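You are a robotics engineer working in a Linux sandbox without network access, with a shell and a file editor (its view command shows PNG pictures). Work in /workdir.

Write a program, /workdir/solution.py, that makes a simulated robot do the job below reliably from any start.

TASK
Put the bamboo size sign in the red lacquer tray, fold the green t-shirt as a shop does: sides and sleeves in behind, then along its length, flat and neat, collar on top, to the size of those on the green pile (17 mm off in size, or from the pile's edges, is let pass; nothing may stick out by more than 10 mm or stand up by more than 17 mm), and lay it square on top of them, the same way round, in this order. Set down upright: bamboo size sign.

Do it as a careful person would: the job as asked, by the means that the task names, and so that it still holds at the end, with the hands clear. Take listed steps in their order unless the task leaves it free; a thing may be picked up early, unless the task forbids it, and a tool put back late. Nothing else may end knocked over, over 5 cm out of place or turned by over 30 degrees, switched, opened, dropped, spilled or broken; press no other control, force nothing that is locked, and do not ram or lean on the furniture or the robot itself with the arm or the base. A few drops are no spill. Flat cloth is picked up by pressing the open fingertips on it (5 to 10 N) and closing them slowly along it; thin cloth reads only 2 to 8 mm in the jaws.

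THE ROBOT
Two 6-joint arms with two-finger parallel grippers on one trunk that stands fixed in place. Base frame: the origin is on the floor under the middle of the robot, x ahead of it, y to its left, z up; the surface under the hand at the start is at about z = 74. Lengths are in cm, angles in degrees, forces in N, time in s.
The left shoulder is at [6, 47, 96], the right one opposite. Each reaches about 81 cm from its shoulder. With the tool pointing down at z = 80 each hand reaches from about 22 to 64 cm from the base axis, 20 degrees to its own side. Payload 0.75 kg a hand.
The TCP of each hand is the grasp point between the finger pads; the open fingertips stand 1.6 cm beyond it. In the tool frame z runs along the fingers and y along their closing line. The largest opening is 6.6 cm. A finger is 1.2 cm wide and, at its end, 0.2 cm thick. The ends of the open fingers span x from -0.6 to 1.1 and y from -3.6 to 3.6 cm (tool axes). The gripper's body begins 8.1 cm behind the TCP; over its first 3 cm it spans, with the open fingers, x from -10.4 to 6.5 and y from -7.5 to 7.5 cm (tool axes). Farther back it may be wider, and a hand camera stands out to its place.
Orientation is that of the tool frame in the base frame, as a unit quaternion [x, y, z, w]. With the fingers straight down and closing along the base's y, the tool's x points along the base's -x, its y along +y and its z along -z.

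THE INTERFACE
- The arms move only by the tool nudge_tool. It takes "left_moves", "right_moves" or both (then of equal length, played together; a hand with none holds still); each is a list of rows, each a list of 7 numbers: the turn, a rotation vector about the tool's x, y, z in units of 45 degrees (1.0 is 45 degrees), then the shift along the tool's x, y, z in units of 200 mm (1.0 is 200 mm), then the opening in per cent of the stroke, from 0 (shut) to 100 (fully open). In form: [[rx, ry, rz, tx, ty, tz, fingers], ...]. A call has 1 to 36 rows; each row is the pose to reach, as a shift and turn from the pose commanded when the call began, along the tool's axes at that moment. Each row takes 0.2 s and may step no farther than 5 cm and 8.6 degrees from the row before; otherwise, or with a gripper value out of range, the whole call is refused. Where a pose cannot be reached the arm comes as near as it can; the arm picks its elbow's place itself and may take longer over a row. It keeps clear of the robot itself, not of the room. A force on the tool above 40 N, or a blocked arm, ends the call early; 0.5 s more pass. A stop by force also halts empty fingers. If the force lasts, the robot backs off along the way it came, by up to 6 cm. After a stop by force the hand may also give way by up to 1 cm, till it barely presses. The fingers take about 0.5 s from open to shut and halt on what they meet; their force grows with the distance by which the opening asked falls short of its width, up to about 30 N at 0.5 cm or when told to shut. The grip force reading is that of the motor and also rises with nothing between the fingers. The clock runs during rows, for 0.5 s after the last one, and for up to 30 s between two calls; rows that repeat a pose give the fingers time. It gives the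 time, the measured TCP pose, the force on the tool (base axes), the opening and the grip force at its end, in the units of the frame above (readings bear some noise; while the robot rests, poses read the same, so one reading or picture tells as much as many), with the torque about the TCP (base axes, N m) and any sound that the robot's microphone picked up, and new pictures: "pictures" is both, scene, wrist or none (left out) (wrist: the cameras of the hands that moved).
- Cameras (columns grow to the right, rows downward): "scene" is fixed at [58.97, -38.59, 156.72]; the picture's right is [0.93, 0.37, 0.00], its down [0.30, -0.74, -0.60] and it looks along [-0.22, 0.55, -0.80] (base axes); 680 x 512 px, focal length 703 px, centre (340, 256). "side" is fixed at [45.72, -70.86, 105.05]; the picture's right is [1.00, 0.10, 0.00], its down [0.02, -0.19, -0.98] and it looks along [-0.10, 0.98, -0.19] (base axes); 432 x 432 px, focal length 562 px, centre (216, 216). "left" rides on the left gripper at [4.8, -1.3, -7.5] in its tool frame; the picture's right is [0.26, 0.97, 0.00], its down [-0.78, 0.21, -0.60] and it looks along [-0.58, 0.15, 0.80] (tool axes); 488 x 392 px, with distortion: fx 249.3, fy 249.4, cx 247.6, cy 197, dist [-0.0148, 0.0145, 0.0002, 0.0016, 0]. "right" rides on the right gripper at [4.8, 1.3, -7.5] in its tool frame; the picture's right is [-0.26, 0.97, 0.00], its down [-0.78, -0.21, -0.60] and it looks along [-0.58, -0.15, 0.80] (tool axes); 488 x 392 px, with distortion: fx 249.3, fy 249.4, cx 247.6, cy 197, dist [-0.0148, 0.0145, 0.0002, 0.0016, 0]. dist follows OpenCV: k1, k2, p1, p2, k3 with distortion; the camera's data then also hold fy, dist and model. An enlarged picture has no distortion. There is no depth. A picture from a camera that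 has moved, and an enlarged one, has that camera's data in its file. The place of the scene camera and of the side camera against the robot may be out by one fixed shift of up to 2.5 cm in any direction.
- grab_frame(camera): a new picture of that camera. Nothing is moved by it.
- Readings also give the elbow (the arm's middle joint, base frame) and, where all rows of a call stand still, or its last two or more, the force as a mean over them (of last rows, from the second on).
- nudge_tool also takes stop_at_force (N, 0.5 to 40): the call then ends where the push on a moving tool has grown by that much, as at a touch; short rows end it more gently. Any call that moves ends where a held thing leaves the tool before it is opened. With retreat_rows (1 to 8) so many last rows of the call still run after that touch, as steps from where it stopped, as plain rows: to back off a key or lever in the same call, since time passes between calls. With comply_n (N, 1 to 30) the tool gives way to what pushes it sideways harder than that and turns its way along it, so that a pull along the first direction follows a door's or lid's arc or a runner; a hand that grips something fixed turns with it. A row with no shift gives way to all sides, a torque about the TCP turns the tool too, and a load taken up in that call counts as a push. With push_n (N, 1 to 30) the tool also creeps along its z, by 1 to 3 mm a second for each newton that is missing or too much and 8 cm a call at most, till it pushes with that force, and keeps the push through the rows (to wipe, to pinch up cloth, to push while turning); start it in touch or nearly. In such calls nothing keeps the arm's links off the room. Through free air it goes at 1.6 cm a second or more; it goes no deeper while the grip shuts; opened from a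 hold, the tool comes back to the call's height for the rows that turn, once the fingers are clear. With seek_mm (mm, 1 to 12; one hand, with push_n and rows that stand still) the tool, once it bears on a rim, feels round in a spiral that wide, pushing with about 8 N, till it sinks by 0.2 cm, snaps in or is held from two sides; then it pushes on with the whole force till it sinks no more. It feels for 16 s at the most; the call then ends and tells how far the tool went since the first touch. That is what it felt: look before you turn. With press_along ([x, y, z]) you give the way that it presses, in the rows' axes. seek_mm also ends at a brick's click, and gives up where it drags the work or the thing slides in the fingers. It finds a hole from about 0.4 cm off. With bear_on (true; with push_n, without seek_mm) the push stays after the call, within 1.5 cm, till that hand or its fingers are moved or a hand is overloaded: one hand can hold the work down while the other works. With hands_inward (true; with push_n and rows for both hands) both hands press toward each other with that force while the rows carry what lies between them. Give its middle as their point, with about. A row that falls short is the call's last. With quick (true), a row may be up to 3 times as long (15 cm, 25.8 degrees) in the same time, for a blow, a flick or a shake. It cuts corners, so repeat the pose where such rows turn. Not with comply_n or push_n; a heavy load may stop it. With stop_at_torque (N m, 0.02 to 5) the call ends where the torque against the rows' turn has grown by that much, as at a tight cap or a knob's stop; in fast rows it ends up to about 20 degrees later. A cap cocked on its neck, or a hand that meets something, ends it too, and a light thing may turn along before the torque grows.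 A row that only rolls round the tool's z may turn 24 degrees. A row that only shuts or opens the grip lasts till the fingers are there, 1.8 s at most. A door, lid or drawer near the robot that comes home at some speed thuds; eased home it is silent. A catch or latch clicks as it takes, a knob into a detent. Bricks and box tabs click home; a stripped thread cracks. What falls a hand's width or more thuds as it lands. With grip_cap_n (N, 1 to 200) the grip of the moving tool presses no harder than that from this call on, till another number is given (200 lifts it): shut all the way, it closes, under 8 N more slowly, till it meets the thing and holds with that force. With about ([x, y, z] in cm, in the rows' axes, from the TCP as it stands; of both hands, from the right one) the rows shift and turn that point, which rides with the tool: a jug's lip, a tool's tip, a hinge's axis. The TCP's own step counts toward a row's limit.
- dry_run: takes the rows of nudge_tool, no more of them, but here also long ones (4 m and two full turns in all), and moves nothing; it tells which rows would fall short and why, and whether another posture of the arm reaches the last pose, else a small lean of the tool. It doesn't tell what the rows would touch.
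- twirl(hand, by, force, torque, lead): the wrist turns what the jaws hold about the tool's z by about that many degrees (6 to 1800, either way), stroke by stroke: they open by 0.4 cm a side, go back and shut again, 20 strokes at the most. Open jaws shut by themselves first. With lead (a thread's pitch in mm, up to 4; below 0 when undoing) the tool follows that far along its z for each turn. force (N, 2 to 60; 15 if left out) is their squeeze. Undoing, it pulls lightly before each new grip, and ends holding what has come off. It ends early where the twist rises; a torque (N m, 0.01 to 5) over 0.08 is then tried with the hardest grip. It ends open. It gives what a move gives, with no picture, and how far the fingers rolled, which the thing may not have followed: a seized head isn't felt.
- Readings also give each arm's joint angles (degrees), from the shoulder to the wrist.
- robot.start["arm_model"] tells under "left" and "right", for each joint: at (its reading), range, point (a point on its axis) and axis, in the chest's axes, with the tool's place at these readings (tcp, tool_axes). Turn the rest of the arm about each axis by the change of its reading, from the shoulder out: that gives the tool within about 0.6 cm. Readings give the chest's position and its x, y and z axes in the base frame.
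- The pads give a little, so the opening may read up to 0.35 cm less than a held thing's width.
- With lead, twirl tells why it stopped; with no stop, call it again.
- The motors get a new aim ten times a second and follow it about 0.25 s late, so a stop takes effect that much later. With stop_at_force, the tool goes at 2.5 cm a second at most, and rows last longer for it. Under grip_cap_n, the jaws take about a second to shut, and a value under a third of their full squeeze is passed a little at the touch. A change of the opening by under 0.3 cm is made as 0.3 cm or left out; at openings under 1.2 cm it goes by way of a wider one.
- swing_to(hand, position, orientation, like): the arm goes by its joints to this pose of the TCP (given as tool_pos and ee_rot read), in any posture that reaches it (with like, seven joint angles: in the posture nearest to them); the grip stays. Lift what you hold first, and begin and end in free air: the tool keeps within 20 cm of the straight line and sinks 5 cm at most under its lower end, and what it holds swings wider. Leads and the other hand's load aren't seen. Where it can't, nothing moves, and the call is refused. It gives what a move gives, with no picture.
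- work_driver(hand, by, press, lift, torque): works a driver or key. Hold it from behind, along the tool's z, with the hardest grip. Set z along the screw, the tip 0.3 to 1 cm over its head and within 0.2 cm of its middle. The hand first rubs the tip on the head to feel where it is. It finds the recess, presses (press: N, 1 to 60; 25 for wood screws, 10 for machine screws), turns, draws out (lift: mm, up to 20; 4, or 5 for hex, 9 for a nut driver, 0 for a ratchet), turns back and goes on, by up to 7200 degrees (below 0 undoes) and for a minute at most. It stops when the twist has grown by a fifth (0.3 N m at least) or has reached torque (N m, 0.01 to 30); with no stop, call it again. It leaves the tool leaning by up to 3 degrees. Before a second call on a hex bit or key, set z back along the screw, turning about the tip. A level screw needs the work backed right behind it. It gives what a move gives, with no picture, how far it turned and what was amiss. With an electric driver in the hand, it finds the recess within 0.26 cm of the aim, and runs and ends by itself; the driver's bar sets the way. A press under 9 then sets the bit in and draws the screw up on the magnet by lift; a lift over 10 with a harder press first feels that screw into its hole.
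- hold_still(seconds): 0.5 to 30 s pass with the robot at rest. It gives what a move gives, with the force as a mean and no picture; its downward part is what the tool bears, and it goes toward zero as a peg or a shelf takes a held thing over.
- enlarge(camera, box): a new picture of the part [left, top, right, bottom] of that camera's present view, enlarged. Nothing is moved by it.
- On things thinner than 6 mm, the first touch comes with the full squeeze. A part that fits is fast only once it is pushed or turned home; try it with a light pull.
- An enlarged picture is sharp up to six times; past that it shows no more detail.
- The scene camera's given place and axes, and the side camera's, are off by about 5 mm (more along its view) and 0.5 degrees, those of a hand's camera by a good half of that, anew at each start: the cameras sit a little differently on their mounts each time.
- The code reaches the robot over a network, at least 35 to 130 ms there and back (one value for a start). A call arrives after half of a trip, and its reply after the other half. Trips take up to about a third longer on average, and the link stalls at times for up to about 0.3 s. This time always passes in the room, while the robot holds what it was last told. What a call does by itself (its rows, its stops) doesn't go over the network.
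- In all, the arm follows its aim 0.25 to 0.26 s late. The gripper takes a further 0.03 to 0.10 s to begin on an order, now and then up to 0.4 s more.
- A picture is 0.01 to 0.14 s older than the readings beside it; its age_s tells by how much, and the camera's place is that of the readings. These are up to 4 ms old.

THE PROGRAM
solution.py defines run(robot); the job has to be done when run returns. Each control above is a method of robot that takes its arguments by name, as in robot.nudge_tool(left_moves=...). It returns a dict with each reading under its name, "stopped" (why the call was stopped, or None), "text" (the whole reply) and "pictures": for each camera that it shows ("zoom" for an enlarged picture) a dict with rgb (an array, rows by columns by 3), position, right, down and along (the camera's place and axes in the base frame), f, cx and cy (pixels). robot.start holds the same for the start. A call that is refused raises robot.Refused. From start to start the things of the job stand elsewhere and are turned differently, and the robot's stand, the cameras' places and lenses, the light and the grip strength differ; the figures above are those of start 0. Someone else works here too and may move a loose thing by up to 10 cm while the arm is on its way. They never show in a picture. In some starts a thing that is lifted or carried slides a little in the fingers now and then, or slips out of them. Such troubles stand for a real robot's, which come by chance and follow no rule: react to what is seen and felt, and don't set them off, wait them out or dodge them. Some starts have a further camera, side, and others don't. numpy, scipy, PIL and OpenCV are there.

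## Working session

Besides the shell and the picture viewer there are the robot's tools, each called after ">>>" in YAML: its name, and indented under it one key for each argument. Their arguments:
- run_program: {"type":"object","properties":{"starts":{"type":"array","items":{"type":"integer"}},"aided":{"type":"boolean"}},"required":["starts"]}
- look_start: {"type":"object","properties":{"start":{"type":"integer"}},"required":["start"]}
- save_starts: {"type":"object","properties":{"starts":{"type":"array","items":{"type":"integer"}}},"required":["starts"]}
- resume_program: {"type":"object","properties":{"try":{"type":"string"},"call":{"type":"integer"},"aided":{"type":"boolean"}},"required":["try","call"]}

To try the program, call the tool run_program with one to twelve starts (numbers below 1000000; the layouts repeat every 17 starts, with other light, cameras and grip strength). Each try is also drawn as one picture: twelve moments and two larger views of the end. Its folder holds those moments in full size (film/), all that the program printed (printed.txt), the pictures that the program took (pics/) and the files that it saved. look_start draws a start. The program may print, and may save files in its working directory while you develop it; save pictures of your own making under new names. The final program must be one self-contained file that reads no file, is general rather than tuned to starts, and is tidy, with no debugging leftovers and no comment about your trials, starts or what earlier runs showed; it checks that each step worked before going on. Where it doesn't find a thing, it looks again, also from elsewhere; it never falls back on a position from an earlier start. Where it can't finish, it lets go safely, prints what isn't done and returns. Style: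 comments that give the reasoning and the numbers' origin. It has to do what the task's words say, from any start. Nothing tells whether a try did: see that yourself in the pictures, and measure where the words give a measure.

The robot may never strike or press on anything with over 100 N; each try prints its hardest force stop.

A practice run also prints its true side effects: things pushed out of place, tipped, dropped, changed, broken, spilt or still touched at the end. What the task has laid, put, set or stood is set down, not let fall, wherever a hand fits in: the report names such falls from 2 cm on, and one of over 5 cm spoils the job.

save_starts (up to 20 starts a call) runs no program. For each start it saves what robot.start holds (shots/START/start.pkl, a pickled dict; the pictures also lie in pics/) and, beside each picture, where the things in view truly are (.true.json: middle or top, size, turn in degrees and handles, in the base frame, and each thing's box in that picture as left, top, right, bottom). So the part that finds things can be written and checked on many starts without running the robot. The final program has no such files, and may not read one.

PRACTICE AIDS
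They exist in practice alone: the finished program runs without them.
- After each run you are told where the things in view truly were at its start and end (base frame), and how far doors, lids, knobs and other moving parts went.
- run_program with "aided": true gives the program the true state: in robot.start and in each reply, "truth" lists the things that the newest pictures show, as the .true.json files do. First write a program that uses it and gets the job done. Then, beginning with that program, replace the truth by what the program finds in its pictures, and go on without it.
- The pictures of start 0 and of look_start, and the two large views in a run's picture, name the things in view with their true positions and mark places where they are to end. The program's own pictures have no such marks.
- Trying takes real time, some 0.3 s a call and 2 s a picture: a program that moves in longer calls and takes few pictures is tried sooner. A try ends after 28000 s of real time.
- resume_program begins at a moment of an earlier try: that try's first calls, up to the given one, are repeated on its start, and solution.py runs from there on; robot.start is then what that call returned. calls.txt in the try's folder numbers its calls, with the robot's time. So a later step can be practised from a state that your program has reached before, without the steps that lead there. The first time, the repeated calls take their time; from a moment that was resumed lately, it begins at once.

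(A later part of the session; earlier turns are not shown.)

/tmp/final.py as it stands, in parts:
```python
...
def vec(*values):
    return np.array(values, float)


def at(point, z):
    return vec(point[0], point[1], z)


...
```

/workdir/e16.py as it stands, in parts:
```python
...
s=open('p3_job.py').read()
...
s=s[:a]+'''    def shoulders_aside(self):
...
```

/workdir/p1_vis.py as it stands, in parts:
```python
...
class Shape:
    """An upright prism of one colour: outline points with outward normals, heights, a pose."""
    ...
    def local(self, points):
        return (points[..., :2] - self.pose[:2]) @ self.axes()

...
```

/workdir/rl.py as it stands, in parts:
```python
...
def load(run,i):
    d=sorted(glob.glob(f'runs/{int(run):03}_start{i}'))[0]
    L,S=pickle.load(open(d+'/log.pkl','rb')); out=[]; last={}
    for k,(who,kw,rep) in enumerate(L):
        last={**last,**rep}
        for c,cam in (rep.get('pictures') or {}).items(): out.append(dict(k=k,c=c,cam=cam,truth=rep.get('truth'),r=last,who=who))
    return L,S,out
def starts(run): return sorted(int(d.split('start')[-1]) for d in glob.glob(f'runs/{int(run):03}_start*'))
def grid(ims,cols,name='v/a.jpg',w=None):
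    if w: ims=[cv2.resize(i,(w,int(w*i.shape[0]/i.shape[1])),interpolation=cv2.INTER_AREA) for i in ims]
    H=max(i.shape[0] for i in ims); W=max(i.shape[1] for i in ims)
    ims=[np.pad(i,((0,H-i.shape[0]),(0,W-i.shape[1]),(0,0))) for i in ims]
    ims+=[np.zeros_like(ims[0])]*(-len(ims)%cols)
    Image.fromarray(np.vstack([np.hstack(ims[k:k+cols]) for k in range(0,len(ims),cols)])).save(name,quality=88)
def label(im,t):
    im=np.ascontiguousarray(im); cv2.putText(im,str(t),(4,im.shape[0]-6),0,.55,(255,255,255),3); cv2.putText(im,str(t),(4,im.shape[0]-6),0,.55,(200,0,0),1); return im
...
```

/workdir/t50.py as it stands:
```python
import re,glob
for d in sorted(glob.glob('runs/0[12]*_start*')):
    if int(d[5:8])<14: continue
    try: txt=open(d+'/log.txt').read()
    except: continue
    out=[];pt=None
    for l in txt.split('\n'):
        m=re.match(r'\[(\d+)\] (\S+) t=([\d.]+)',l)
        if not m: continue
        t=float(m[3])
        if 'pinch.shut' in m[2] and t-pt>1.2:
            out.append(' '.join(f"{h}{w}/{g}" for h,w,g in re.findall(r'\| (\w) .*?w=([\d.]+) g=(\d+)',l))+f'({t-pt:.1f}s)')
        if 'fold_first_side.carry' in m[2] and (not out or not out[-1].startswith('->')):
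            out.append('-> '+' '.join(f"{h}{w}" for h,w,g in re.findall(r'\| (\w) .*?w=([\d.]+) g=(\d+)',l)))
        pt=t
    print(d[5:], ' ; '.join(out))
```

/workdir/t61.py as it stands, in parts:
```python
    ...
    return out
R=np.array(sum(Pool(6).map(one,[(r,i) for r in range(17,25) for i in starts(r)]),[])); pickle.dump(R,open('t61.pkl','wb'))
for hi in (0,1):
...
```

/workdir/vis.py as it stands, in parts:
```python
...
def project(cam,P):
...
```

```bash
cd /workdir; python3 t50.py | grep ^025; sed -i 's/range(17,25)/range(17,26)/' t61.py; python3 t61.py >/dev/null; python3 - <<'EOF'
import pickle,numpy as np
np.set_printoptions(suppress=True,precision=2,linewidth=200)
R=pickle.load(open('/workdir/t61.pkl','rb')); print(R[(R[:,0]==0)&(R[:,1]==1)&(R[:,2]==25)][:,3:])
EOF
python3 fin.py 25; python3 t56.py 25 | tail -15; grep -E "# (aside|laid)" runs/025_start*/log.txt | cut -c15-17,30- | tr '\n' ';'; S=13 python3 ends.py 25 4 push_pile.look:left:-1
```

```text
025_start211 l0.29/32 r0.32/33(2.7s) ; -> l0.29 r0.32
025_start411 l0.3/33 r0.69/4(7.2s) ; -> l0.3 r0.35
025_start517 l0.3/33 r0.34/27(2.7s) ; -> l0.3 r0.34
025_start619 l0.31/33 r0.71/4(6.9s) ; -> l0.31 r0.34
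025_start717 l0.31/23 r0.36/28(2.8s) ; -> l0.3 r0.36
025_start722 l0.3/33 r0.32/32(3.0s) ; l0.35/32(2.7s) ; -> l0.35 r0.32
025_start724 l0.55/3 r0.57/4(7.2s) ; -> l0.33 r0.33
025_start819 l0.28/26 r0.32/26(2.7s) ; -> l0.28 r0.32
025_start823 l0.66/3 r0.6/3(6.8s) ; -> l0.31 r0.32
025_start922 l0.73/0 r0.76/0(2.2s) ; -> l0.35 r0.35
025_start925 l0.33/25 r0.35/25(2.9s) ; -> l0.3 r0.35
025_start926 l0.62/3 r0.34/28(7.2s) ; -> l0.31 r0.34
[[211.     0.23  -1.14  -0.49   0.52   0.32   0.32]
 [411.     0.21   1.51   1.74  -1.76   0.69   0.35]
 [517.     0.32  -1.62  -1.22   1.07   0.34   0.34]
 [619.     0.48  -1.14  -0.73   0.83   0.71   0.34]
 [717.     0.44   1.25   1.88  -1.65   0.36   0.36]
 [722.     0.9    0.08   0.49   0.21   0.32   0.32]
 [724.     0.56  -0.66  -0.66   1.18   0.57   0.33]
 [819.     0.36   1.42   1.97  -1.79   0.32   0.32]
 [823.     0.31  -0.98  -0.9    0.57   0.6    0.32]
 [922.     0.61  -0.51  -0.45   0.35   0.76   0.35]
 [925.     0.4   -1.38  -0.57   1.07   0.35   0.35]
 [926.     1.05   0.09   0.49   0.22   0.34   0.34]]
211 FL[8.1 9.3] FR[ 8.4 -8.8] NL[-11.3   8.9] NR[-12.1  -8.6] neck[9.  0.2] ctr[-2.3  0.1] yaw 0 top 3.2 grip  hem 0.69/0.34
411 FL[10.7  9.1] FR[  9.8 -10.4] NL[-10.6   8.8] NR[-11.4  -8.1] neck[11.3 -0.8] ctr[-0.8 -0. ] yaw -3 top 3.5 grip  hem 0.28/0.3
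517 FL[8.8 9.1] FR[ 9.4 -6.9] NL[-11.8   8.5] NR[-12.5  -8.9] neck[9.4 0.1] ctr[-2.5  0.1] yaw 4 top 3.0 grip  hem 0.49/0.3
619 FL[ 9.4 10.9] FR[ 8.4 -9.7] NL[-10.8   9.1] NR[-11.5  -8.2] neck[ 9.9 -0.6] ctr[-1.4  0.4] yaw 1 top 3.0 grip  hem 0.27/0.58
717 FL[10.8  9.4] FR[ 10.2 -11.2] NL[-10.    8.2] NR[-10.   -8.9] neck[11.5  0.4] ctr[ 0.3 -0.7] yaw -1 top 3.0 grip  hem 0.31/0.33
722 FL[10.1  9.7] FR[ 9.7 -9.4] NL[-10.    8.4] NR[-10.2  -8.8] neck[10.8 -0.8] ctr[-0.3 -0.1] yaw 1 top 3.3 grip  hem 0.32/0.35
724 FL[8.7 8.6] FR[ 8.7 -8.3] NL[-11.9   7.7] NR[-11.6  -9.2] neck[ 9.1 -0.2] ctr[-2.4 -0.5] yaw 3 top 3.1 grip  hem 0.38/0.59
819 FL[8.9 9.6] FR[ 9.4 -8.8] NL[-11.3   7.5] NR[-10.5  -9.3] neck[10.2 -0.2] ctr[-1.2  0.1] yaw 4 top 3.5 grip  hem 0.32/0.32
823 FL[8.5 9.6] FR[ 7.4 -9.8] NL[-10.8   8.6] NR[-11.1  -8.6] neck[ 9.6 -0.2] ctr[-1.6  0. ] yaw -0 top 3.1 grip  hem 0.8/0.39
922 FL[9.6 9.4] FR[ 9.6 -8.5] NL[-10.8   9. ] NR[-11.4  -8.4] neck[10.1 -0.3] ctr[-1.4  0.4] yaw 0 top 3.3 grip  hem 0.3/0.35
925 FL[9.2 8.8] FR[  7.4 -10. ] NL[-11.3   8. ] NR[-12.6  -8.4] neck[ 9.4 -1.2] ctr[-2.1 -0.4] yaw -1 top 3.4 grip  hem 0.53/0.3
926 FL[9.4 9.5] FR[10.6 -7.6] NL[-10.3   7.6] NR[-10.2  -9.3] neck[10.5  0.5] ctr[-1.  -0.2] yaw 5 top 3.1 grip  hem 0.31/0.34
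 start  far0  far1    wh    ws   wh2   ws2   pk0   pk1    sL    sR    tL    tR    kL    kR    hL    hR    fL    fR   cuL   cuR    fw    nw
[[211.    8.3   8.8  16.8  18.3  16.2  18.5  18.1  16.6   2.2  -0.5   1.6  -0.3   1.6  -0.5   3.8  -4.2   4.1  -4.2   5.3  -4.1  18.6  17.6]
 [411.    8.2   8.2  16.5  17.3  15.7  18.1  17.8  17.6   1.9  -0.1   1.5  -0.1   3.   -4.1   6.7  -3.7   6.8  -5.5   2.5  -5.2  20.4  16.7]
 [517.    8.2   9.   17.2  16.7  16.2  17.1  17.4  17.6   3.3  -0.3   3.2  -0.    1.3  -2.2   2.8  -3.6   2.4  -3.9   6.6  -4.9  16.5  18. ]
 [619.    7.3   9.2  17.3  18.7  17.2  18.1  18.8  19.2   2.9  -1.4   4.3  -1.9   3.8  -2.5  10.   -4.8  10.8  -5.4   3.6  -2.3  20.6  17.1]
 [717.    7.1   7.8  15.5  17.6  15.1  18.   17.7  17.1  -1.1  -0.5  -0.7  -0.   -0.4  -1.4   3.4  -4.    1.5  -6.1   1.5  -5.3  20.6  16.9]
 [722.    7.1   9.   15.3  17.6  15.9  16.9  17.7  17.3   1.3   0.1   0.1  -0.9   0.6  -1.4   2.4  -6.    2.8  -6.8   5.3  -4.7  19.1  17.2]
 [724.    7.6   8.5  16.   17.2  15.7  16.7  16.9  17.1   2.2  -0.6   1.8  -0.5   0.7  -0.8   1.4  -2.4   0.9  -3.7   6.2  -6.4  16.9  16.9]
 [819.    7.9   8.2  17.2  17.1  16.3  18.   18.2  17.8   1.4  -1.5   1.1  -1.2   2.2  -1.9   8.3  -4.3   7.3  -5.4   4.5  -4.   18.4  16.7]
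 [823.    8.4   8.5  17.5  17.   16.9  17.5  17.6  18.7   2.6  -0.2   2.   -0.8   0.8  -1.9   2.3  -4.2   3.   -3.7   6.5  -5.3  19.5  17.5]
 [922.    8.2   8.5  16.7  17.6  16.3  17.7  18.2  17.3   1.8  -0.2   1.6  -0.2   1.4  -5.1   3.5  -4.3   3.9  -3.7   4.6  -5.1  17.9  17.3]
 [925.    7.2   8.6  16.8  17.7  16.4  17.7  18.   16.6   2.   -1.6   2.   -1.1   0.6  -2.2   2.7  -4.3   3.2  -3.8   4.5  -5.1  18.8  16.3]
 [926.    7.    8.9  16.2  17.4  16.4  17.1  17.8  17.2   0.8  -1.    0.1  -1.5   0.6  -1.8   2.1  -3.2   2.3  -3.4   6.   -5.3  17.3  16.7]]
 [694.7   7.7   8.6  16.6  17.5  16.2  17.6  17.9  17.5   1.8  -0.6   1.6  -0.7   1.4  -2.2   4.1  -4.1   4.1  -4.6   4.8  -4.8  18.7  17.1]
 [312.9   0.5   0.4   0.7   0.5   0.5   0.5   0.5   0.7   1.1   0.6   1.3   0.6   1.1   1.2   2.6   0.8   2.7   1.1   1.5   1.    1.3   0.4]
211 aside 1.24;211 aside 0.4;211 laid 0.61 [-0.81, 0.17] -0.88;411 aside -1.22;411 aside 0.14;411 laid 0.6 [-0.59, 0.46] -1.54;517 aside 0.71;517 laid 0.67 [-0.66, 0.57] 0.88;619 aside 0.93;619 laid 0.5 [0.29, -0.36] -6.2;717 aside -0.88;717 laid 0.55 [1.87, -0.15] 1.49;722 aside -1.56;722 aside -0.57;722 laid 0.53 [1.13, -0.36] -2.94;724 aside 0.48;724 laid 0.56 [-1.12, -0.76] -1.91;819 aside 0.11;819 laid 0.73 [-0.26, 0.11] 2.23;823 aside 0.45;823 laid 0.83 [-0.47, 0.45] -2.78;922 aside -0.78;922 laid 0.79 [-0.67, -0.06] -1.57;925 aside -0.48;925 laid 0.46 [-0.66, 0.01] -2.64;926 aside 0.24;926 laid 0.76 [0.49, 0.11] 1.78;
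```

View /workdir/v/a.jpg

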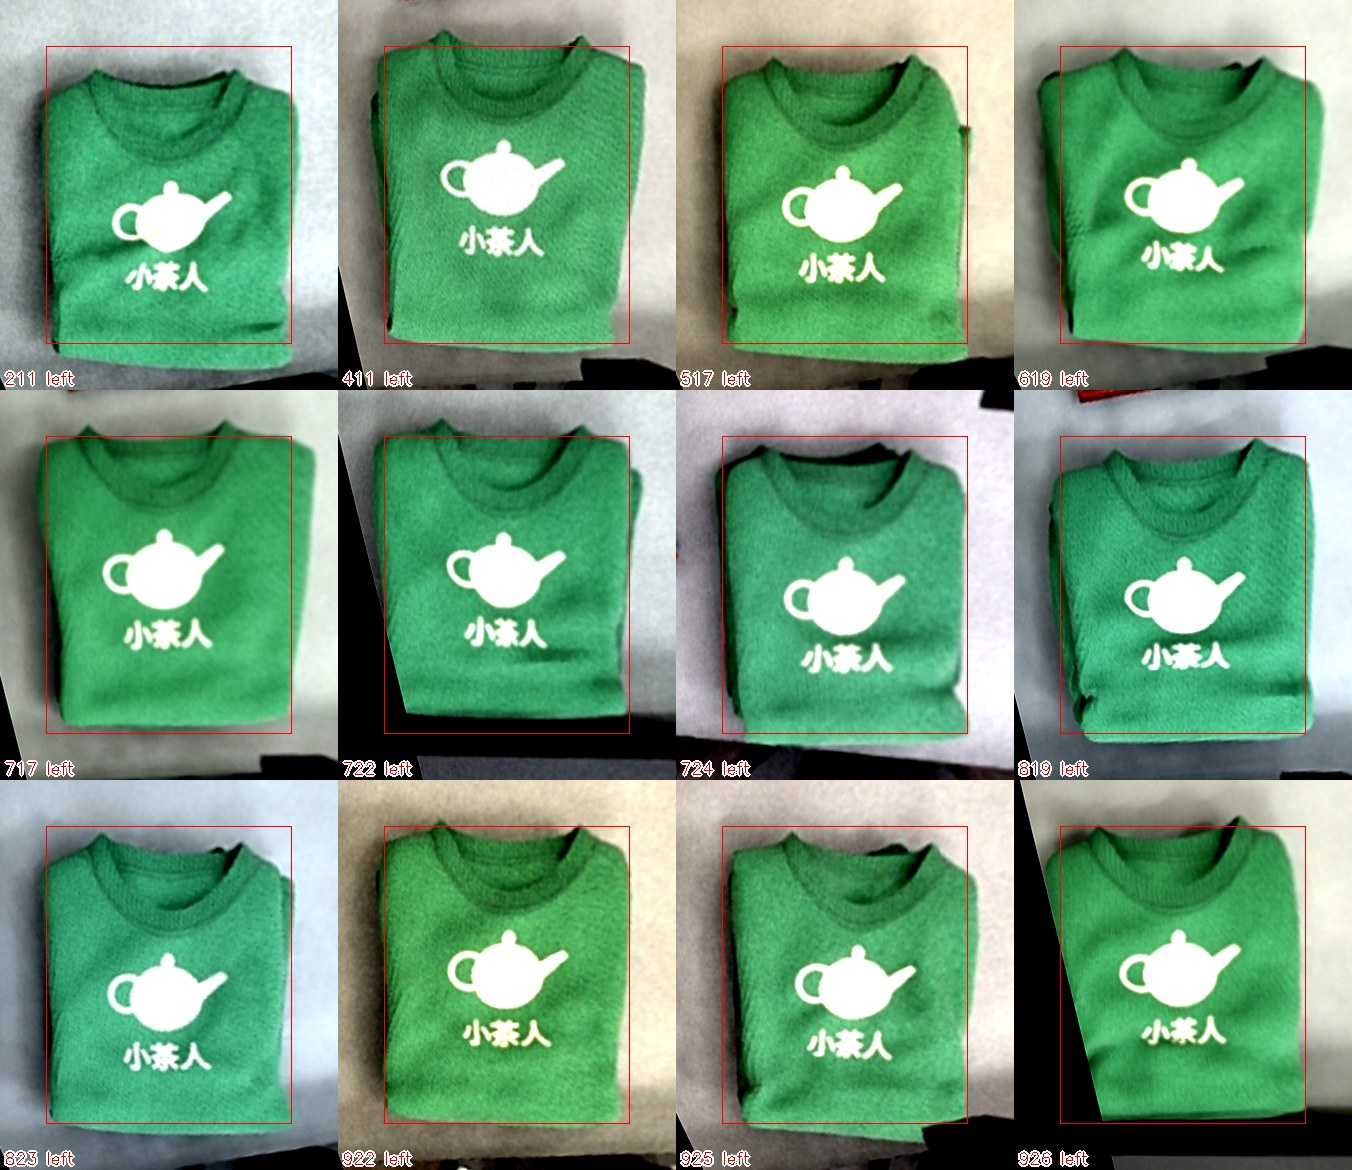

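```bash
cd /workdir && cat > t62.py <<'EOF'
from rl import *
import re,pickle
from multiprocessing import Pool
np.set_printoptions(suppress=True,linewidth=250,precision=1,threshold=9999)
def one(a):
    run,i=a
    L,S,P=load(run,i); K={s[0]:s[1] for s in S}; txt=open(f'runs/{run:03}_start{i}/log.txt').read()
    if 'check_pile' not in K: return []
    N=lambda n,txt=txt:[[np.array(eval(x)) for x in re.findall(r'\[.*?\]',l)] for l in txt.split('\n') if l.startswith('  # '+n)]
    def T(k,n='green t-shirt'): return [t for p in P if p['k']<=k for t in p['truth'] or [] if t['name']==n and (n[0]=='g' or t['centre'][2]>76)][-1]
    k1=K.get('square_up',K['check_pile'])
    fr=lambda p:Shape('green',np.zeros((1,2)),0,[0],at(p['centre'],p['yaw']+90)); F=lambda p:Shape('green',np.zeros((1,2)),0,[0],p)
    p0=fr(T(k1,'folded green t-shirt')); st=N('strip'); pk=N('packet')[0]
    row=[run,i]
    for f,k in ((F(st[0][0]),K['turn_strip']),(F(pk[0]),K['fetch_pile']),(p0,k1)):
        t=T(k); nk=f.local(vec(*t['neck'])); cu=f.local(np.array(t['own_corners']))-[nk[0],0]
        c=f.local(np.array(t['corners'])); FL,NL,NR,FR=c[np.argsort(np.arctan2(*(c-c.mean(0)).T[::-1])%(2*np.pi))]
        if f is p0: cu[:,1]=-(cu[:,1]-(FL[1]+FR[1])/2); nk[1]=-(nk[1]-(FL[1]+FR[1])/2)
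        row+=[FL[1]-FR[1],nk[1],*cu[2],*cu[3]]
    return [row+[st[0][1][1],t['lies_open']*100]]
R=np.array(sum(Pool(6).map(one,[(r,i) for r in (22,23,24,25) for i in starts(r)]),[])); pickle.dump(R,open('t62.pkl','wb'))
print(' '+' '.join(n.rjust(5) for n in ('run start'+' w nk c1a c1b c2a c2b'*3+' ws open').split()))
print(R[np.argsort(R[:,14]-R[:,20])])
EOF
python3 t62.py
```

```text
   run start     w    nk   c1a   c1b   c2a   c2b     w    nk   c1a   c1b   c2a   c2b     w    nk   c1a   c1b   c2a   c2b    ws  open
[[ 23.  816.   14.1   1.3 -11.1  -5.9  -7.2   7.3  14.3   0.4 -11.   -6.7  -7.2   6.5  15.3   2.   -9.9  -6.8  -5.    5.8  16.8  27. ]
 [ 24.  722.   14.6   2.2  -9.8  -6.   -6.1   7.4  14.9   1.3 -10.1  -7.   -6.2   6.6  16.1   2.7  -9.4  -6.   -4.3   6.2  16.7  26. ]
 [ 22.  723.   14.7   1.1  -9.4  -6.2  -9.5   4.4  13.8   0.4  -9.7  -6.8  -9.4   4.   15.9   1.   -9.8  -5.5  -8.4   5.5  16.2  26. ]
 [ 22.  718.   17.    0.9  -9.6  -5.   -7.5   6.3  17.5  -0.3  -9.7  -5.8  -7.4   5.5  18.1   0.   -7.2  -4.5  -4.8   3.9  18.4  29. ]
 [ 25.  724.   16.9   0.4  -9.   -6.1  -7.2   6.9  17.1  -0.4  -8.8  -6.9  -7.1   6.1  16.9   0.4  -8.9  -6.1  -6.9   6.5  17.2  27. ]
 [ 24.  922.   15.    0.8  -9.9  -6.7  -7.9   7.4  15.9  -0.2  -9.9  -7.2  -7.7   6.7  16.9   1.2 -11.2  -5.2  -5.1   6.7  17.1  26. ]
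 [ 24.  925.   15.5   0.3 -10.6  -4.8  -6.4   6.9  16.7  -0.6 -10.7  -6.3  -6.7   5.9  17.7   0.9  -9.4  -5.2  -4.7   5.6  17.9  27. ]
 [ 22.  726.   15.7   1.1  -9.7  -7.2  -7.7   5.8  17.    0.9  -9.5  -7.3  -7.8   5.7  17.    0.9 -10.5  -6.2  -6.4   6.2  17.2  26. ]
 [ 24.  932.   16.6  -0.1  -8.2  -4.3  -8.    7.1  17.7  -0.6  -8.1  -4.7  -7.9   6.8  17.5  -0.2  -8.7  -4.3  -7.4   6.8  17.7  27. ]
 [ 25.  517.   15.4   0.9 -10.5  -7.   -9.2   4.7  14.   -0.5 -10.7  -7.7  -9.    4.4  16.5   0.7 -10.9  -5.9  -7.9   5.6  16.7  28. ]
 [ 25.  926.   16.8   0.7 -10.2  -6.3  -7.3   6.1  17.    0.1 -10.2  -6.6  -7.2   5.8  17.3   0.4 -10.6  -5.2  -5.5   6.   17.4  26. ]
 [ 22.  727.   16.2   1.6  -8.8  -6.6  -7.5   7.8  16.9   0.9  -8.8  -7.4  -7.7   7.4  16.8   1.3  -8.2  -7.7  -6.1   6.3  16.8  26. ]
 [ 23.  722.   16.6   2.4  -9.8  -6.5  -6.9   7.1  15.1   2.  -10.   -6.8  -7.    6.7  17.7   2.   -8.7  -8.3  -6.1   4.4  17.4  28. ]
 [ 25.  211.   17.6  -0.6  -8.7  -5.   -7.6   5.3  18.   -1.2  -8.8  -6.   -7.4   4.8  18.6  -0.5  -7.7  -5.1  -7.1   4.3  18.3  28. ]
 [ 25.  922.   16.    0.8  -8.9  -5.3  -7.8   6.9  16.1  -0.1  -8.9  -6.   -7.8   6.2  17.9   0.8  -8.9  -4.6  -6.3   5.2  17.6  28. ]
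 [ 22.  722.   14.7   2.1  -9.6  -6.7  -6.6   7.1  17.    1.4  -9.8  -7.1  -6.6   6.5  17.7   2.1  -9.1  -8.   -5.5   4.   17.3  29. ]
 [ 24.  720.   16.5   0.7 -10.3  -5.9  -7.1   7.6  16.9   0.3 -10.1  -7.   -7.5   7.   17.6   0.7 -11.8  -4.9  -4.9   6.4  17.1  27. ]
 [ 23.  724.   16.6   0.6 -10.4  -5.7  -6.8   6.7  17.3  -0.1  -9.8  -6.5  -6.8   6.2  18.1   1.   -9.4  -5.3  -4.3   5.   17.5  27. ]
 [ 23.  830.   16.7   0.4  -8.2  -4.6  -8.    6.6  18.3  -0.3  -8.2  -5.4  -8.2   5.9  18.8  -0.3  -8.   -5.2  -6.3   5.2  18.2  27. ]
 [ 24.  926.   14.7   1.6  -9.4  -6.4  -6.3   6.9  14.7   1.4  -9.8  -7.2  -6.4   6.5  17.5   2.1  -7.6  -6.   -5.2   5.9  16.8  27. ]
 [ 22.  720.   17.3   1.   -9.   -4.2  -7.8   6.8  18.4   0.   -8.9  -5.   -7.7   6.   19.6  -0.1  -7.9  -2.4  -5.1   3.9  18.9  31. ]
 [ 22.  714.   16.8   0.6  -9.5  -4.9  -7.3   6.6  17.7  -0.   -9.1  -5.3  -7.3   6.   19.1   1.4  -9.1  -3.4  -4.9   4.9  18.3  28. ]
 [ 24.  920.   15.6   0.9  -9.2  -5.9  -7.1   7.4  15.7   0.4  -9.2  -6.3  -7.3   7.   17.5   1.9  -9.2  -5.1  -4.5   6.   16.7  28. ]
 [ 22.  715.   15.9   0.8 -10.5  -5.6  -8.6   6.3  16.   -0.7 -10.6  -6.7  -8.4   5.3  18.    0.9 -10.2  -4.   -5.8   5.7  17.2  28. ]
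 [ 22.  730.   17.3   0.1  -9.2  -5.3  -8.2   5.   17.9  -1.1  -9.2  -5.5  -8.4   4.8  18.6   0.3  -9.2  -3.1  -5.    4.8  17.6  28. ]
 [ 23.  823.   18.4  -0.3  -8.1  -4.6  -7.3   5.4  18.9  -0.4  -8.2  -4.7  -7.3   5.2  19.9   1.   -8.5  -4.2  -5.1   4.1  18.8  29. ]
 [ 25.  925.   16.4   0.3  -9.9  -5.1  -8.    6.5  17.4  -0.4  -9.8  -5.5  -8.2   5.7  18.8   0.6  -9.2  -5.1  -4.9   4.5  17.7  27. ]
 [ 23.  827.   15.6   0.7  -8.9  -6.   -8.    6.4  16.4  -0.2  -9.3  -6.5  -7.7   5.9  18.4   0.6  -8.7  -4.8  -4.7   5.3  17.3  27. ]
 [ 22.  729.   16.8  -0.3 -10.1  -6.   -8.1   6.7  17.6  -0.6 -10.   -6.4  -8.2   6.1  18.9   0.5 -10.   -4.9  -6.1   5.4  17.7  29. ]
 [ 24.  918.   17.1   0.2  -9.2  -5.7  -7.3   7.   17.4  -0.5  -9.2  -6.3  -7.3   6.3  18.9   0.5  -7.6  -5.1  -4.8   5.3  17.6  28. ]
 [ 25.  819.   15.4   0.7 -10.3  -6.2  -7.5   5.9  16.6   0.1 -10.6  -6.2  -7.3   5.7  18.4   0.7  -8.9  -4.1  -5.2   4.5  17.1  29. ]
 [ 24.  930.   15.1   0.5  -9.4  -6.7  -8.3   4.9  16.7   0.5  -8.9  -6.8  -8.6   5.6  18.1   1.   -7.9  -6.4  -5.5   5.2  16.7  26. ]
 [ 24.  928.   16.5   0.6  -9.4  -6.3  -8.    4.1  17.   -0.1  -9.   -6.6  -8.    3.8  18.6   0.5  -9.1  -5.6  -6.7   4.5  17.1  26. ]
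 [ 25.  722.   15.7   1.9  -9.7  -5.8  -7.7   5.7  15.8   1.  -10.1  -6.4  -8.    5.2  19.1   1.   -7.9  -6.3  -5.7   3.6  17.6  28. ]
 [ 23.  821.   16.7  -0.3  -9.9  -5.3  -8.    5.9  17.6  -0.2  -9.6  -5.4  -8.3   6.1  19.2   0.5  -8.5  -4.1  -4.7   4.6  17.5  28. ]
 [ 23.  832.   17.1   0.8  -9.8  -5.   -7.4   7.1  17.6   0.1  -9.8  -5.8  -7.5   6.3  19.6   1.   -9.7  -5.5  -4.7   3.9  17.8  28. ]
 [ 25.  619.   17.8  -0.   -9.2  -4.2  -8.1   5.8  18.1  -0.8  -9.5  -5.2  -8.1   5.   20.6   1.2  -9.   -3.2  -3.8   2.7  18.7  30. ]
 [ 23.  818.   16.5   0.8 -10.6  -6.2  -7.8   6.4  16.8   1.1 -10.4  -6.2  -8.1   6.7  19.1   1.6  -9.8  -5.3  -4.8   4.4  17.2  30. ]
 [ 24.  934.   16.4  -0.4  -9.3  -5.3  -7.5   4.   18.1  -1.1  -8.6  -6.1  -7.7   3.7  19.6   0.1  -8.2  -5.9  -5.1   4.3  17.3  26. ]
 [ 23.  720.   17.4   0.9  -9.1  -3.2  -7.4   6.8  18.8  -0.3  -8.9  -4.4  -7.3   5.7  21.3  -0.1  -9.6  -3.4  -4.7   3.7  18.9  29. ]
 [ 25.  823.   15.4   0.1 -11.3  -6.4  -8.    6.3  16.5  -0.3 -11.3  -7.   -8.2   5.9  19.5   0.1 -11.3  -6.7  -7.    5.   17.   27. ]
 [ 23.  819.   13.8   0.6 -10.1  -6.2  -8.4   5.2  14.2   0.3 -10.4  -6.2  -8.3   5.4  20.1   0.7  -9.1  -5.2  -5.6   4.4  17.4  28. ]
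 [ 25.  717.   16.6  -0.1  -8.7  -4.9  -7.5   7.6  17.   -0.5  -8.8  -5.1  -7.3   7.3  20.6  -1.3  -5.4  -2.7  -5.    4.1  17.6  29. ]
 [ 25.  411.   14.3   0.7  -9.6  -5.5  -8.1   6.9  15.8   0.3  -9.9  -5.5  -7.9   6.6  20.4   0.5  -5.9  -3.8  -6.1   3.8  17.3  31. ]
 [ 23.  717.   15.8   0.3  -9.2  -3.4  -6.4   6.1  17.8  -0.3  -9.4  -3.1  -6.1   6.2  21.2  -0.5  -6.8  -1.4  -4.8   3.6  17.9  33. ]]
```

```bash
cd /workdir && cat > t63.py <<'EOF'
from rl import *
import re,pickle
from multiprocessing import Pool
np.set_printoptions(suppress=True,linewidth=250,precision=1,threshold=9999)
def one(a):
    run,i=a
    L,S,P=load(run,i); K={s[0]:s[1] for s in S}; txt=open(f'runs/{run:03}_start{i}/log.txt').read()
    if 'check_pile' not in K: return []
    def T(k,n='green t-shirt'): return [t for p in P if p['k']<=k for t in p['truth'] or [] if t['name']==n and (n[0]=='g' or t['centre'][2]>76)][-1]
    k1=K.get('square_up',K['check_pile'])
    ks=[K['lay_on_pile']]+[p['k'] for p in P if K['lay_on_pile']<p['k']<=k1 and p['c']=='scene'][-5:]
    fr=lambda p:Shape('green',np.zeros((1,2)),0,[0],at(p['centre'],p['yaw']+90)); p0=fr(T(k1,'folded green t-shirt'))
    O=[np.array(T(k)['own_corners']) for k in ks]
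    c=p0.local(np.array(T(k1)['corners'])); FL,NL,NR,FR=c[np.argsort(np.arctan2(*(c-c.mean(0)).T[::-1])%(2*np.pi))]
    ws=eval(re.findall(r'# strip \[.*?\] (\[.*?\])',txt)[0])[1]; n=vec(*T(ks[1])['neck'])
    return [[run,i,FL[1]-FR[1]-ws,*[abs(o[2,1]-o[3,1]) for o in O],*[abs(o[0,1]-o[1,1]) for o in O][:3],p0.local(n)[0],n[2],*O[1][2:,2]-n[2],*O[1][2:,0]-n[0],*O[1][:2,0]-n[0]]]
R=np.array(sum(Pool(6).map(one,[(r,i) for r in (23,24,25) for i in starts(r)]),[]))
print(' '+' '.join(n.rjust(5) for n in ('run start dw pk hang low down letgo pat hem0 hem1 hem2 nx nz c1z c2z c1x c2x h1x h2x').split()))
print(R[np.argsort(R[:,3]-R[:,8])]); print('',R.mean(0))
EOF
python3 t63.py; cat > t64.py <<'EOF'
from rl import *
ims=[]
for a in sys.argv[1:]:
    run,i=map(int,a.split(':')); L,S,P=load(run,i); K={s[0]:s[1] for s in S}
    Q=[p for p in P if K['lay_on_pile']<p['k']<=K['square_up'] and p['c']=='side']
    if not Q: print('no side',a); continue
    for p in Q[:2]:
        t=[t for q in P if q['k']<=p['k']+1 for t in q['truth'] or [] if t['name']=='green t-shirt'][-1]
        u,v=project(p['cam'],t['centre']); d=np.linalg.norm(np.array(t['centre'])-p['cam']['position']); r=int(17*p['cam']['f']/d)
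        ims.append(label(cv2.resize(cv2.getRectSubPix(p['cam']['rgb'],(2*r,2*r),(u,v)),(340,340),interpolation=cv2.INTER_CUBIC),a))
grid(ims,4)
EOF
python3 t64.py 25:717 25:411 25:619 25:724 25:517 25:926 25:211 24:932 25:722 25:819
```

```text
   run start    dw    pk  hang   low  down letgo   pat  hem0  hem1  hem2    nx    nz   c1z   c2z   c1x   c2x   h1x   h2x
[[ 24.  934.    2.3   9.8   9.4  10.1  10.2  10.3  10.3   4.5   7.7   7.6  15.8  75.1   8.8   5.2  -1.4   0.2  -1.9  -0.3]
 [ 25.  517.   -0.2  12.1  11.1  11.5  11.9  11.8  11.8   3.4   6.3   5.9  14.6  75.5  11.4   7.8  -0.1  -1.4  -1.2  -2.6]
 [ 24.  928.    1.6  10.4  10.2  10.1  10.1  10.1  10.    1.4   5.5   5.6  15.7  75.9   8.7   7.7  -2.6  -1.1  -2.6  -2.1]
 [ 24.  932.   -0.2  11.5  11.   10.9  11.1  11.1  11.1   1.4   3.9   3.8  15.9  74.8   8.2   7.5  -1.6   0.1  -2.   -1.4]
 [ 23.  816.   -1.5  13.1  12.3  12.5  12.7  12.6  12.6   3.1   8.    8.5  14.9  74.8  10.6   5.1  -0.9  -0.7  -2.4  -2.1]
 [ 25.  724.   -0.2  13.1  12.1  12.5  12.5  12.5  12.5   1.5   3.8   4.   15.4  75.3   9.    6.9  -2.1  -0.4  -1.3  -2.5]
 [ 24.  925.   -0.2  12.2  10.9  11.1  11.3  11.3  11.3   3.3   6.2   6.   14.2  75.4   9.7   5.2  -0.1  -0.8  -0.4  -2.3]
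 [ 23.  830.    0.7  11.3  10.3  10.3  10.4  10.4  10.4   2.2   5.    5.   15.2  75.4   7.9   6.7  -0.8  -0.1  -1.4  -1.1]
 [ 23.  722.    0.3  13.5  12.3  12.2  12.6  12.6  12.6   4.8   6.5   6.4  15.3  75.   10.1   6.2  -1.4   0.3  -1.8  -1.4]
 [ 24.  930.    1.4  12.4  11.1  11.4  11.6  11.6  11.5   0.9   3.7   4.   15.7  75.8   7.4   6.8  -2.4  -1.1  -2.2  -2.3]
 [ 25.  823.    2.5  13.   11.8  12.1  12.1  12.1  12.1   2.7   6.3   5.8  15.3  75.5  11.2   7.3  -0.7  -0.8  -0.1  -2.3]
 [ 25.  925.    1.1  11.2   9.8  10.   10.1  10.1  10.1   2.8   6.9   6.3  14.6  75.4   9.3   5.4  -0.2  -0.1  -0.5  -1.7]
 [ 25.  211.    0.3  10.7   9.1   9.2   9.5   9.4   9.4   2.1   7.6   7.8  15.6  76.5   7.8   6.5  -0.2  -1.4   0.2  -3.2]
 [ 23.  823.    1.1   9.9   7.5   8.4   8.6   8.6   8.6   5.3   9.3  10.2  15.   74.8   8.2   5.   -1.   -0.6   0.2  -2.1]
 [ 24.  922.   -0.2  13.8  12.6  12.7  12.4  12.4  12.4   2.5   5.1   5.1  15.9  75.7  10.3   6.1  -1.9  -1.   -2.2  -2.2]
 [ 23.  819.    2.7  11.3   9.2   9.8   9.8   9.9   9.9   6.4  10.4  10.2  14.7  74.9   9.4   5.4  -0.3   0.6  -0.9  -1.3]
 [ 25.  926.   -0.1  12.5  11.2  10.9  11.   11.   11.    2.4   5.4   5.1  15.3  74.8  10.5   6.2  -1.9   0.9  -0.8  -1.2]
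 [ 24.  722.   -0.6  13.7  11.7  12.   12.   12.1  12.    3.5   6.9   6.3  15.8  74.3   9.8   4.5  -2.    1.2  -2.2  -1. ]
 [ 25.  722.    1.6  11.7   9.9   9.7   9.8   9.8   9.8   2.    8.5   9.5  15.2  75.    8.    6.2  -1.1   0.4  -0.8  -1.6]
 [ 24.  920.    0.8  13.3  11.8  11.5  11.3  11.3  11.3   2.9   8.8   9.1  14.5  74.6   8.6   5.2   0.    0.3  -1.2  -1.7]
 [ 24.  918.    1.3  12.6  10.4  10.7  10.6  10.5  10.5   5.8   7.    7.3  15.1  74.4   7.8   4.8  -1.2   0.6  -1.1  -1.2]
 [ 24.  926.    0.7  13.8  11.8  11.4  11.7  11.7  11.7   3.4   7.9   8.7  15.   74.6   6.4   5.7  -1.7   1.4  -2.   -1.1]
 [ 25.  922.    0.4  12.1  10.3   9.8   9.9   9.9   9.9   6.5   7.9   7.4  15.2  75.    8.4   6.7  -0.6   0.3  -1.7  -0.6]
 [ 23.  827.    1.1  12.4  10.3  10.2  10.1  10.1  10.1   2.1   5.8   6.5  14.8  75.3   9.1   5.3  -1.8   0.2  -2.   -1.5]
 [ 23.  832.    1.8  12.2   9.4  10.    9.9   9.8   9.8   3.7   6.7   6.9  16.8  75.8   9.3   4.8  -1.8  -0.3  -1.7  -1.8]
 [ 24.  720.    0.5  13.9  11.6  11.8  11.5  11.5  11.5   2.3   4.8   4.9  15.2  74.9  11.1   5.3  -1.5   0.9  -1.6  -1.4]
 [ 23.  724.    0.6  12.9  10.4  10.7  10.5  10.4  10.4   4.5   8.3   7.7  15.4  75.1   9.7   4.6  -1.1  -0.5  -1.7  -3.3]
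 [ 23.  821.    1.7  11.3   8.8   8.4   8.6   8.7   8.7   5.3   7.5   7.7  16.1  76.    8.5   5.2  -2.   -0.7  -3.2  -2. ]
 [ 25.  819.    1.3  11.6   8.1   8.7   8.9   8.9   8.9   4.1  12.7  11.9  15.   74.9   8.9   5.   -0.9   0.9  -1.8  -1.8]
 [ 23.  818.    1.9  12.6  10.2  10.1   9.8   9.8   9.8   6.4  10.1  12.2  15.7  74.6   9.2   5.6  -1.6   0.1  -2.2  -1.8]
 [ 23.  720.    2.4  10.2   7.3   7.5   7.3   7.3   7.3   5.   10.2  10.   15.5  74.7   9.7   4.7  -0.3   0.4  -1.3  -0.8]
 [ 23.  717.    3.3   8.7   4.9   5.3   5.2   5.2   5.2   8.9  13.4  13.7  15.3  74.2   5.9   3.4  -1.3  -0.6  -1.6  -3.9]
 [ 25.  619.    1.9  10.2   6.5   6.8   6.6   6.5   6.5   6.4  14.6  14.6  15.3  75.4   8.6   3.9  -2.4  -0.7   0.1  -2.8]
 [ 25.  411.    3.1  11.9   7.4   7.9   7.7   7.6   7.6   7.3  10.5  12.3  15.4  74.3   5.7   5.4  -2.7   0.6  -2.9  -1.3]
 [ 25.  717.    3.   12.3   6.7   6.8   6.8   6.8   6.8   1.    7.4   7.   16.2  74.3   4.5   3.7  -1.9  -0.8  -2.4  -2.8]]
 [ 24.  788.1   1.1  12.   10.   10.1  10.2  10.2  10.2   3.8   7.6   7.7  15.3  75.1   8.8   5.6  -1.3  -0.1  -1.5  -1.8]
```

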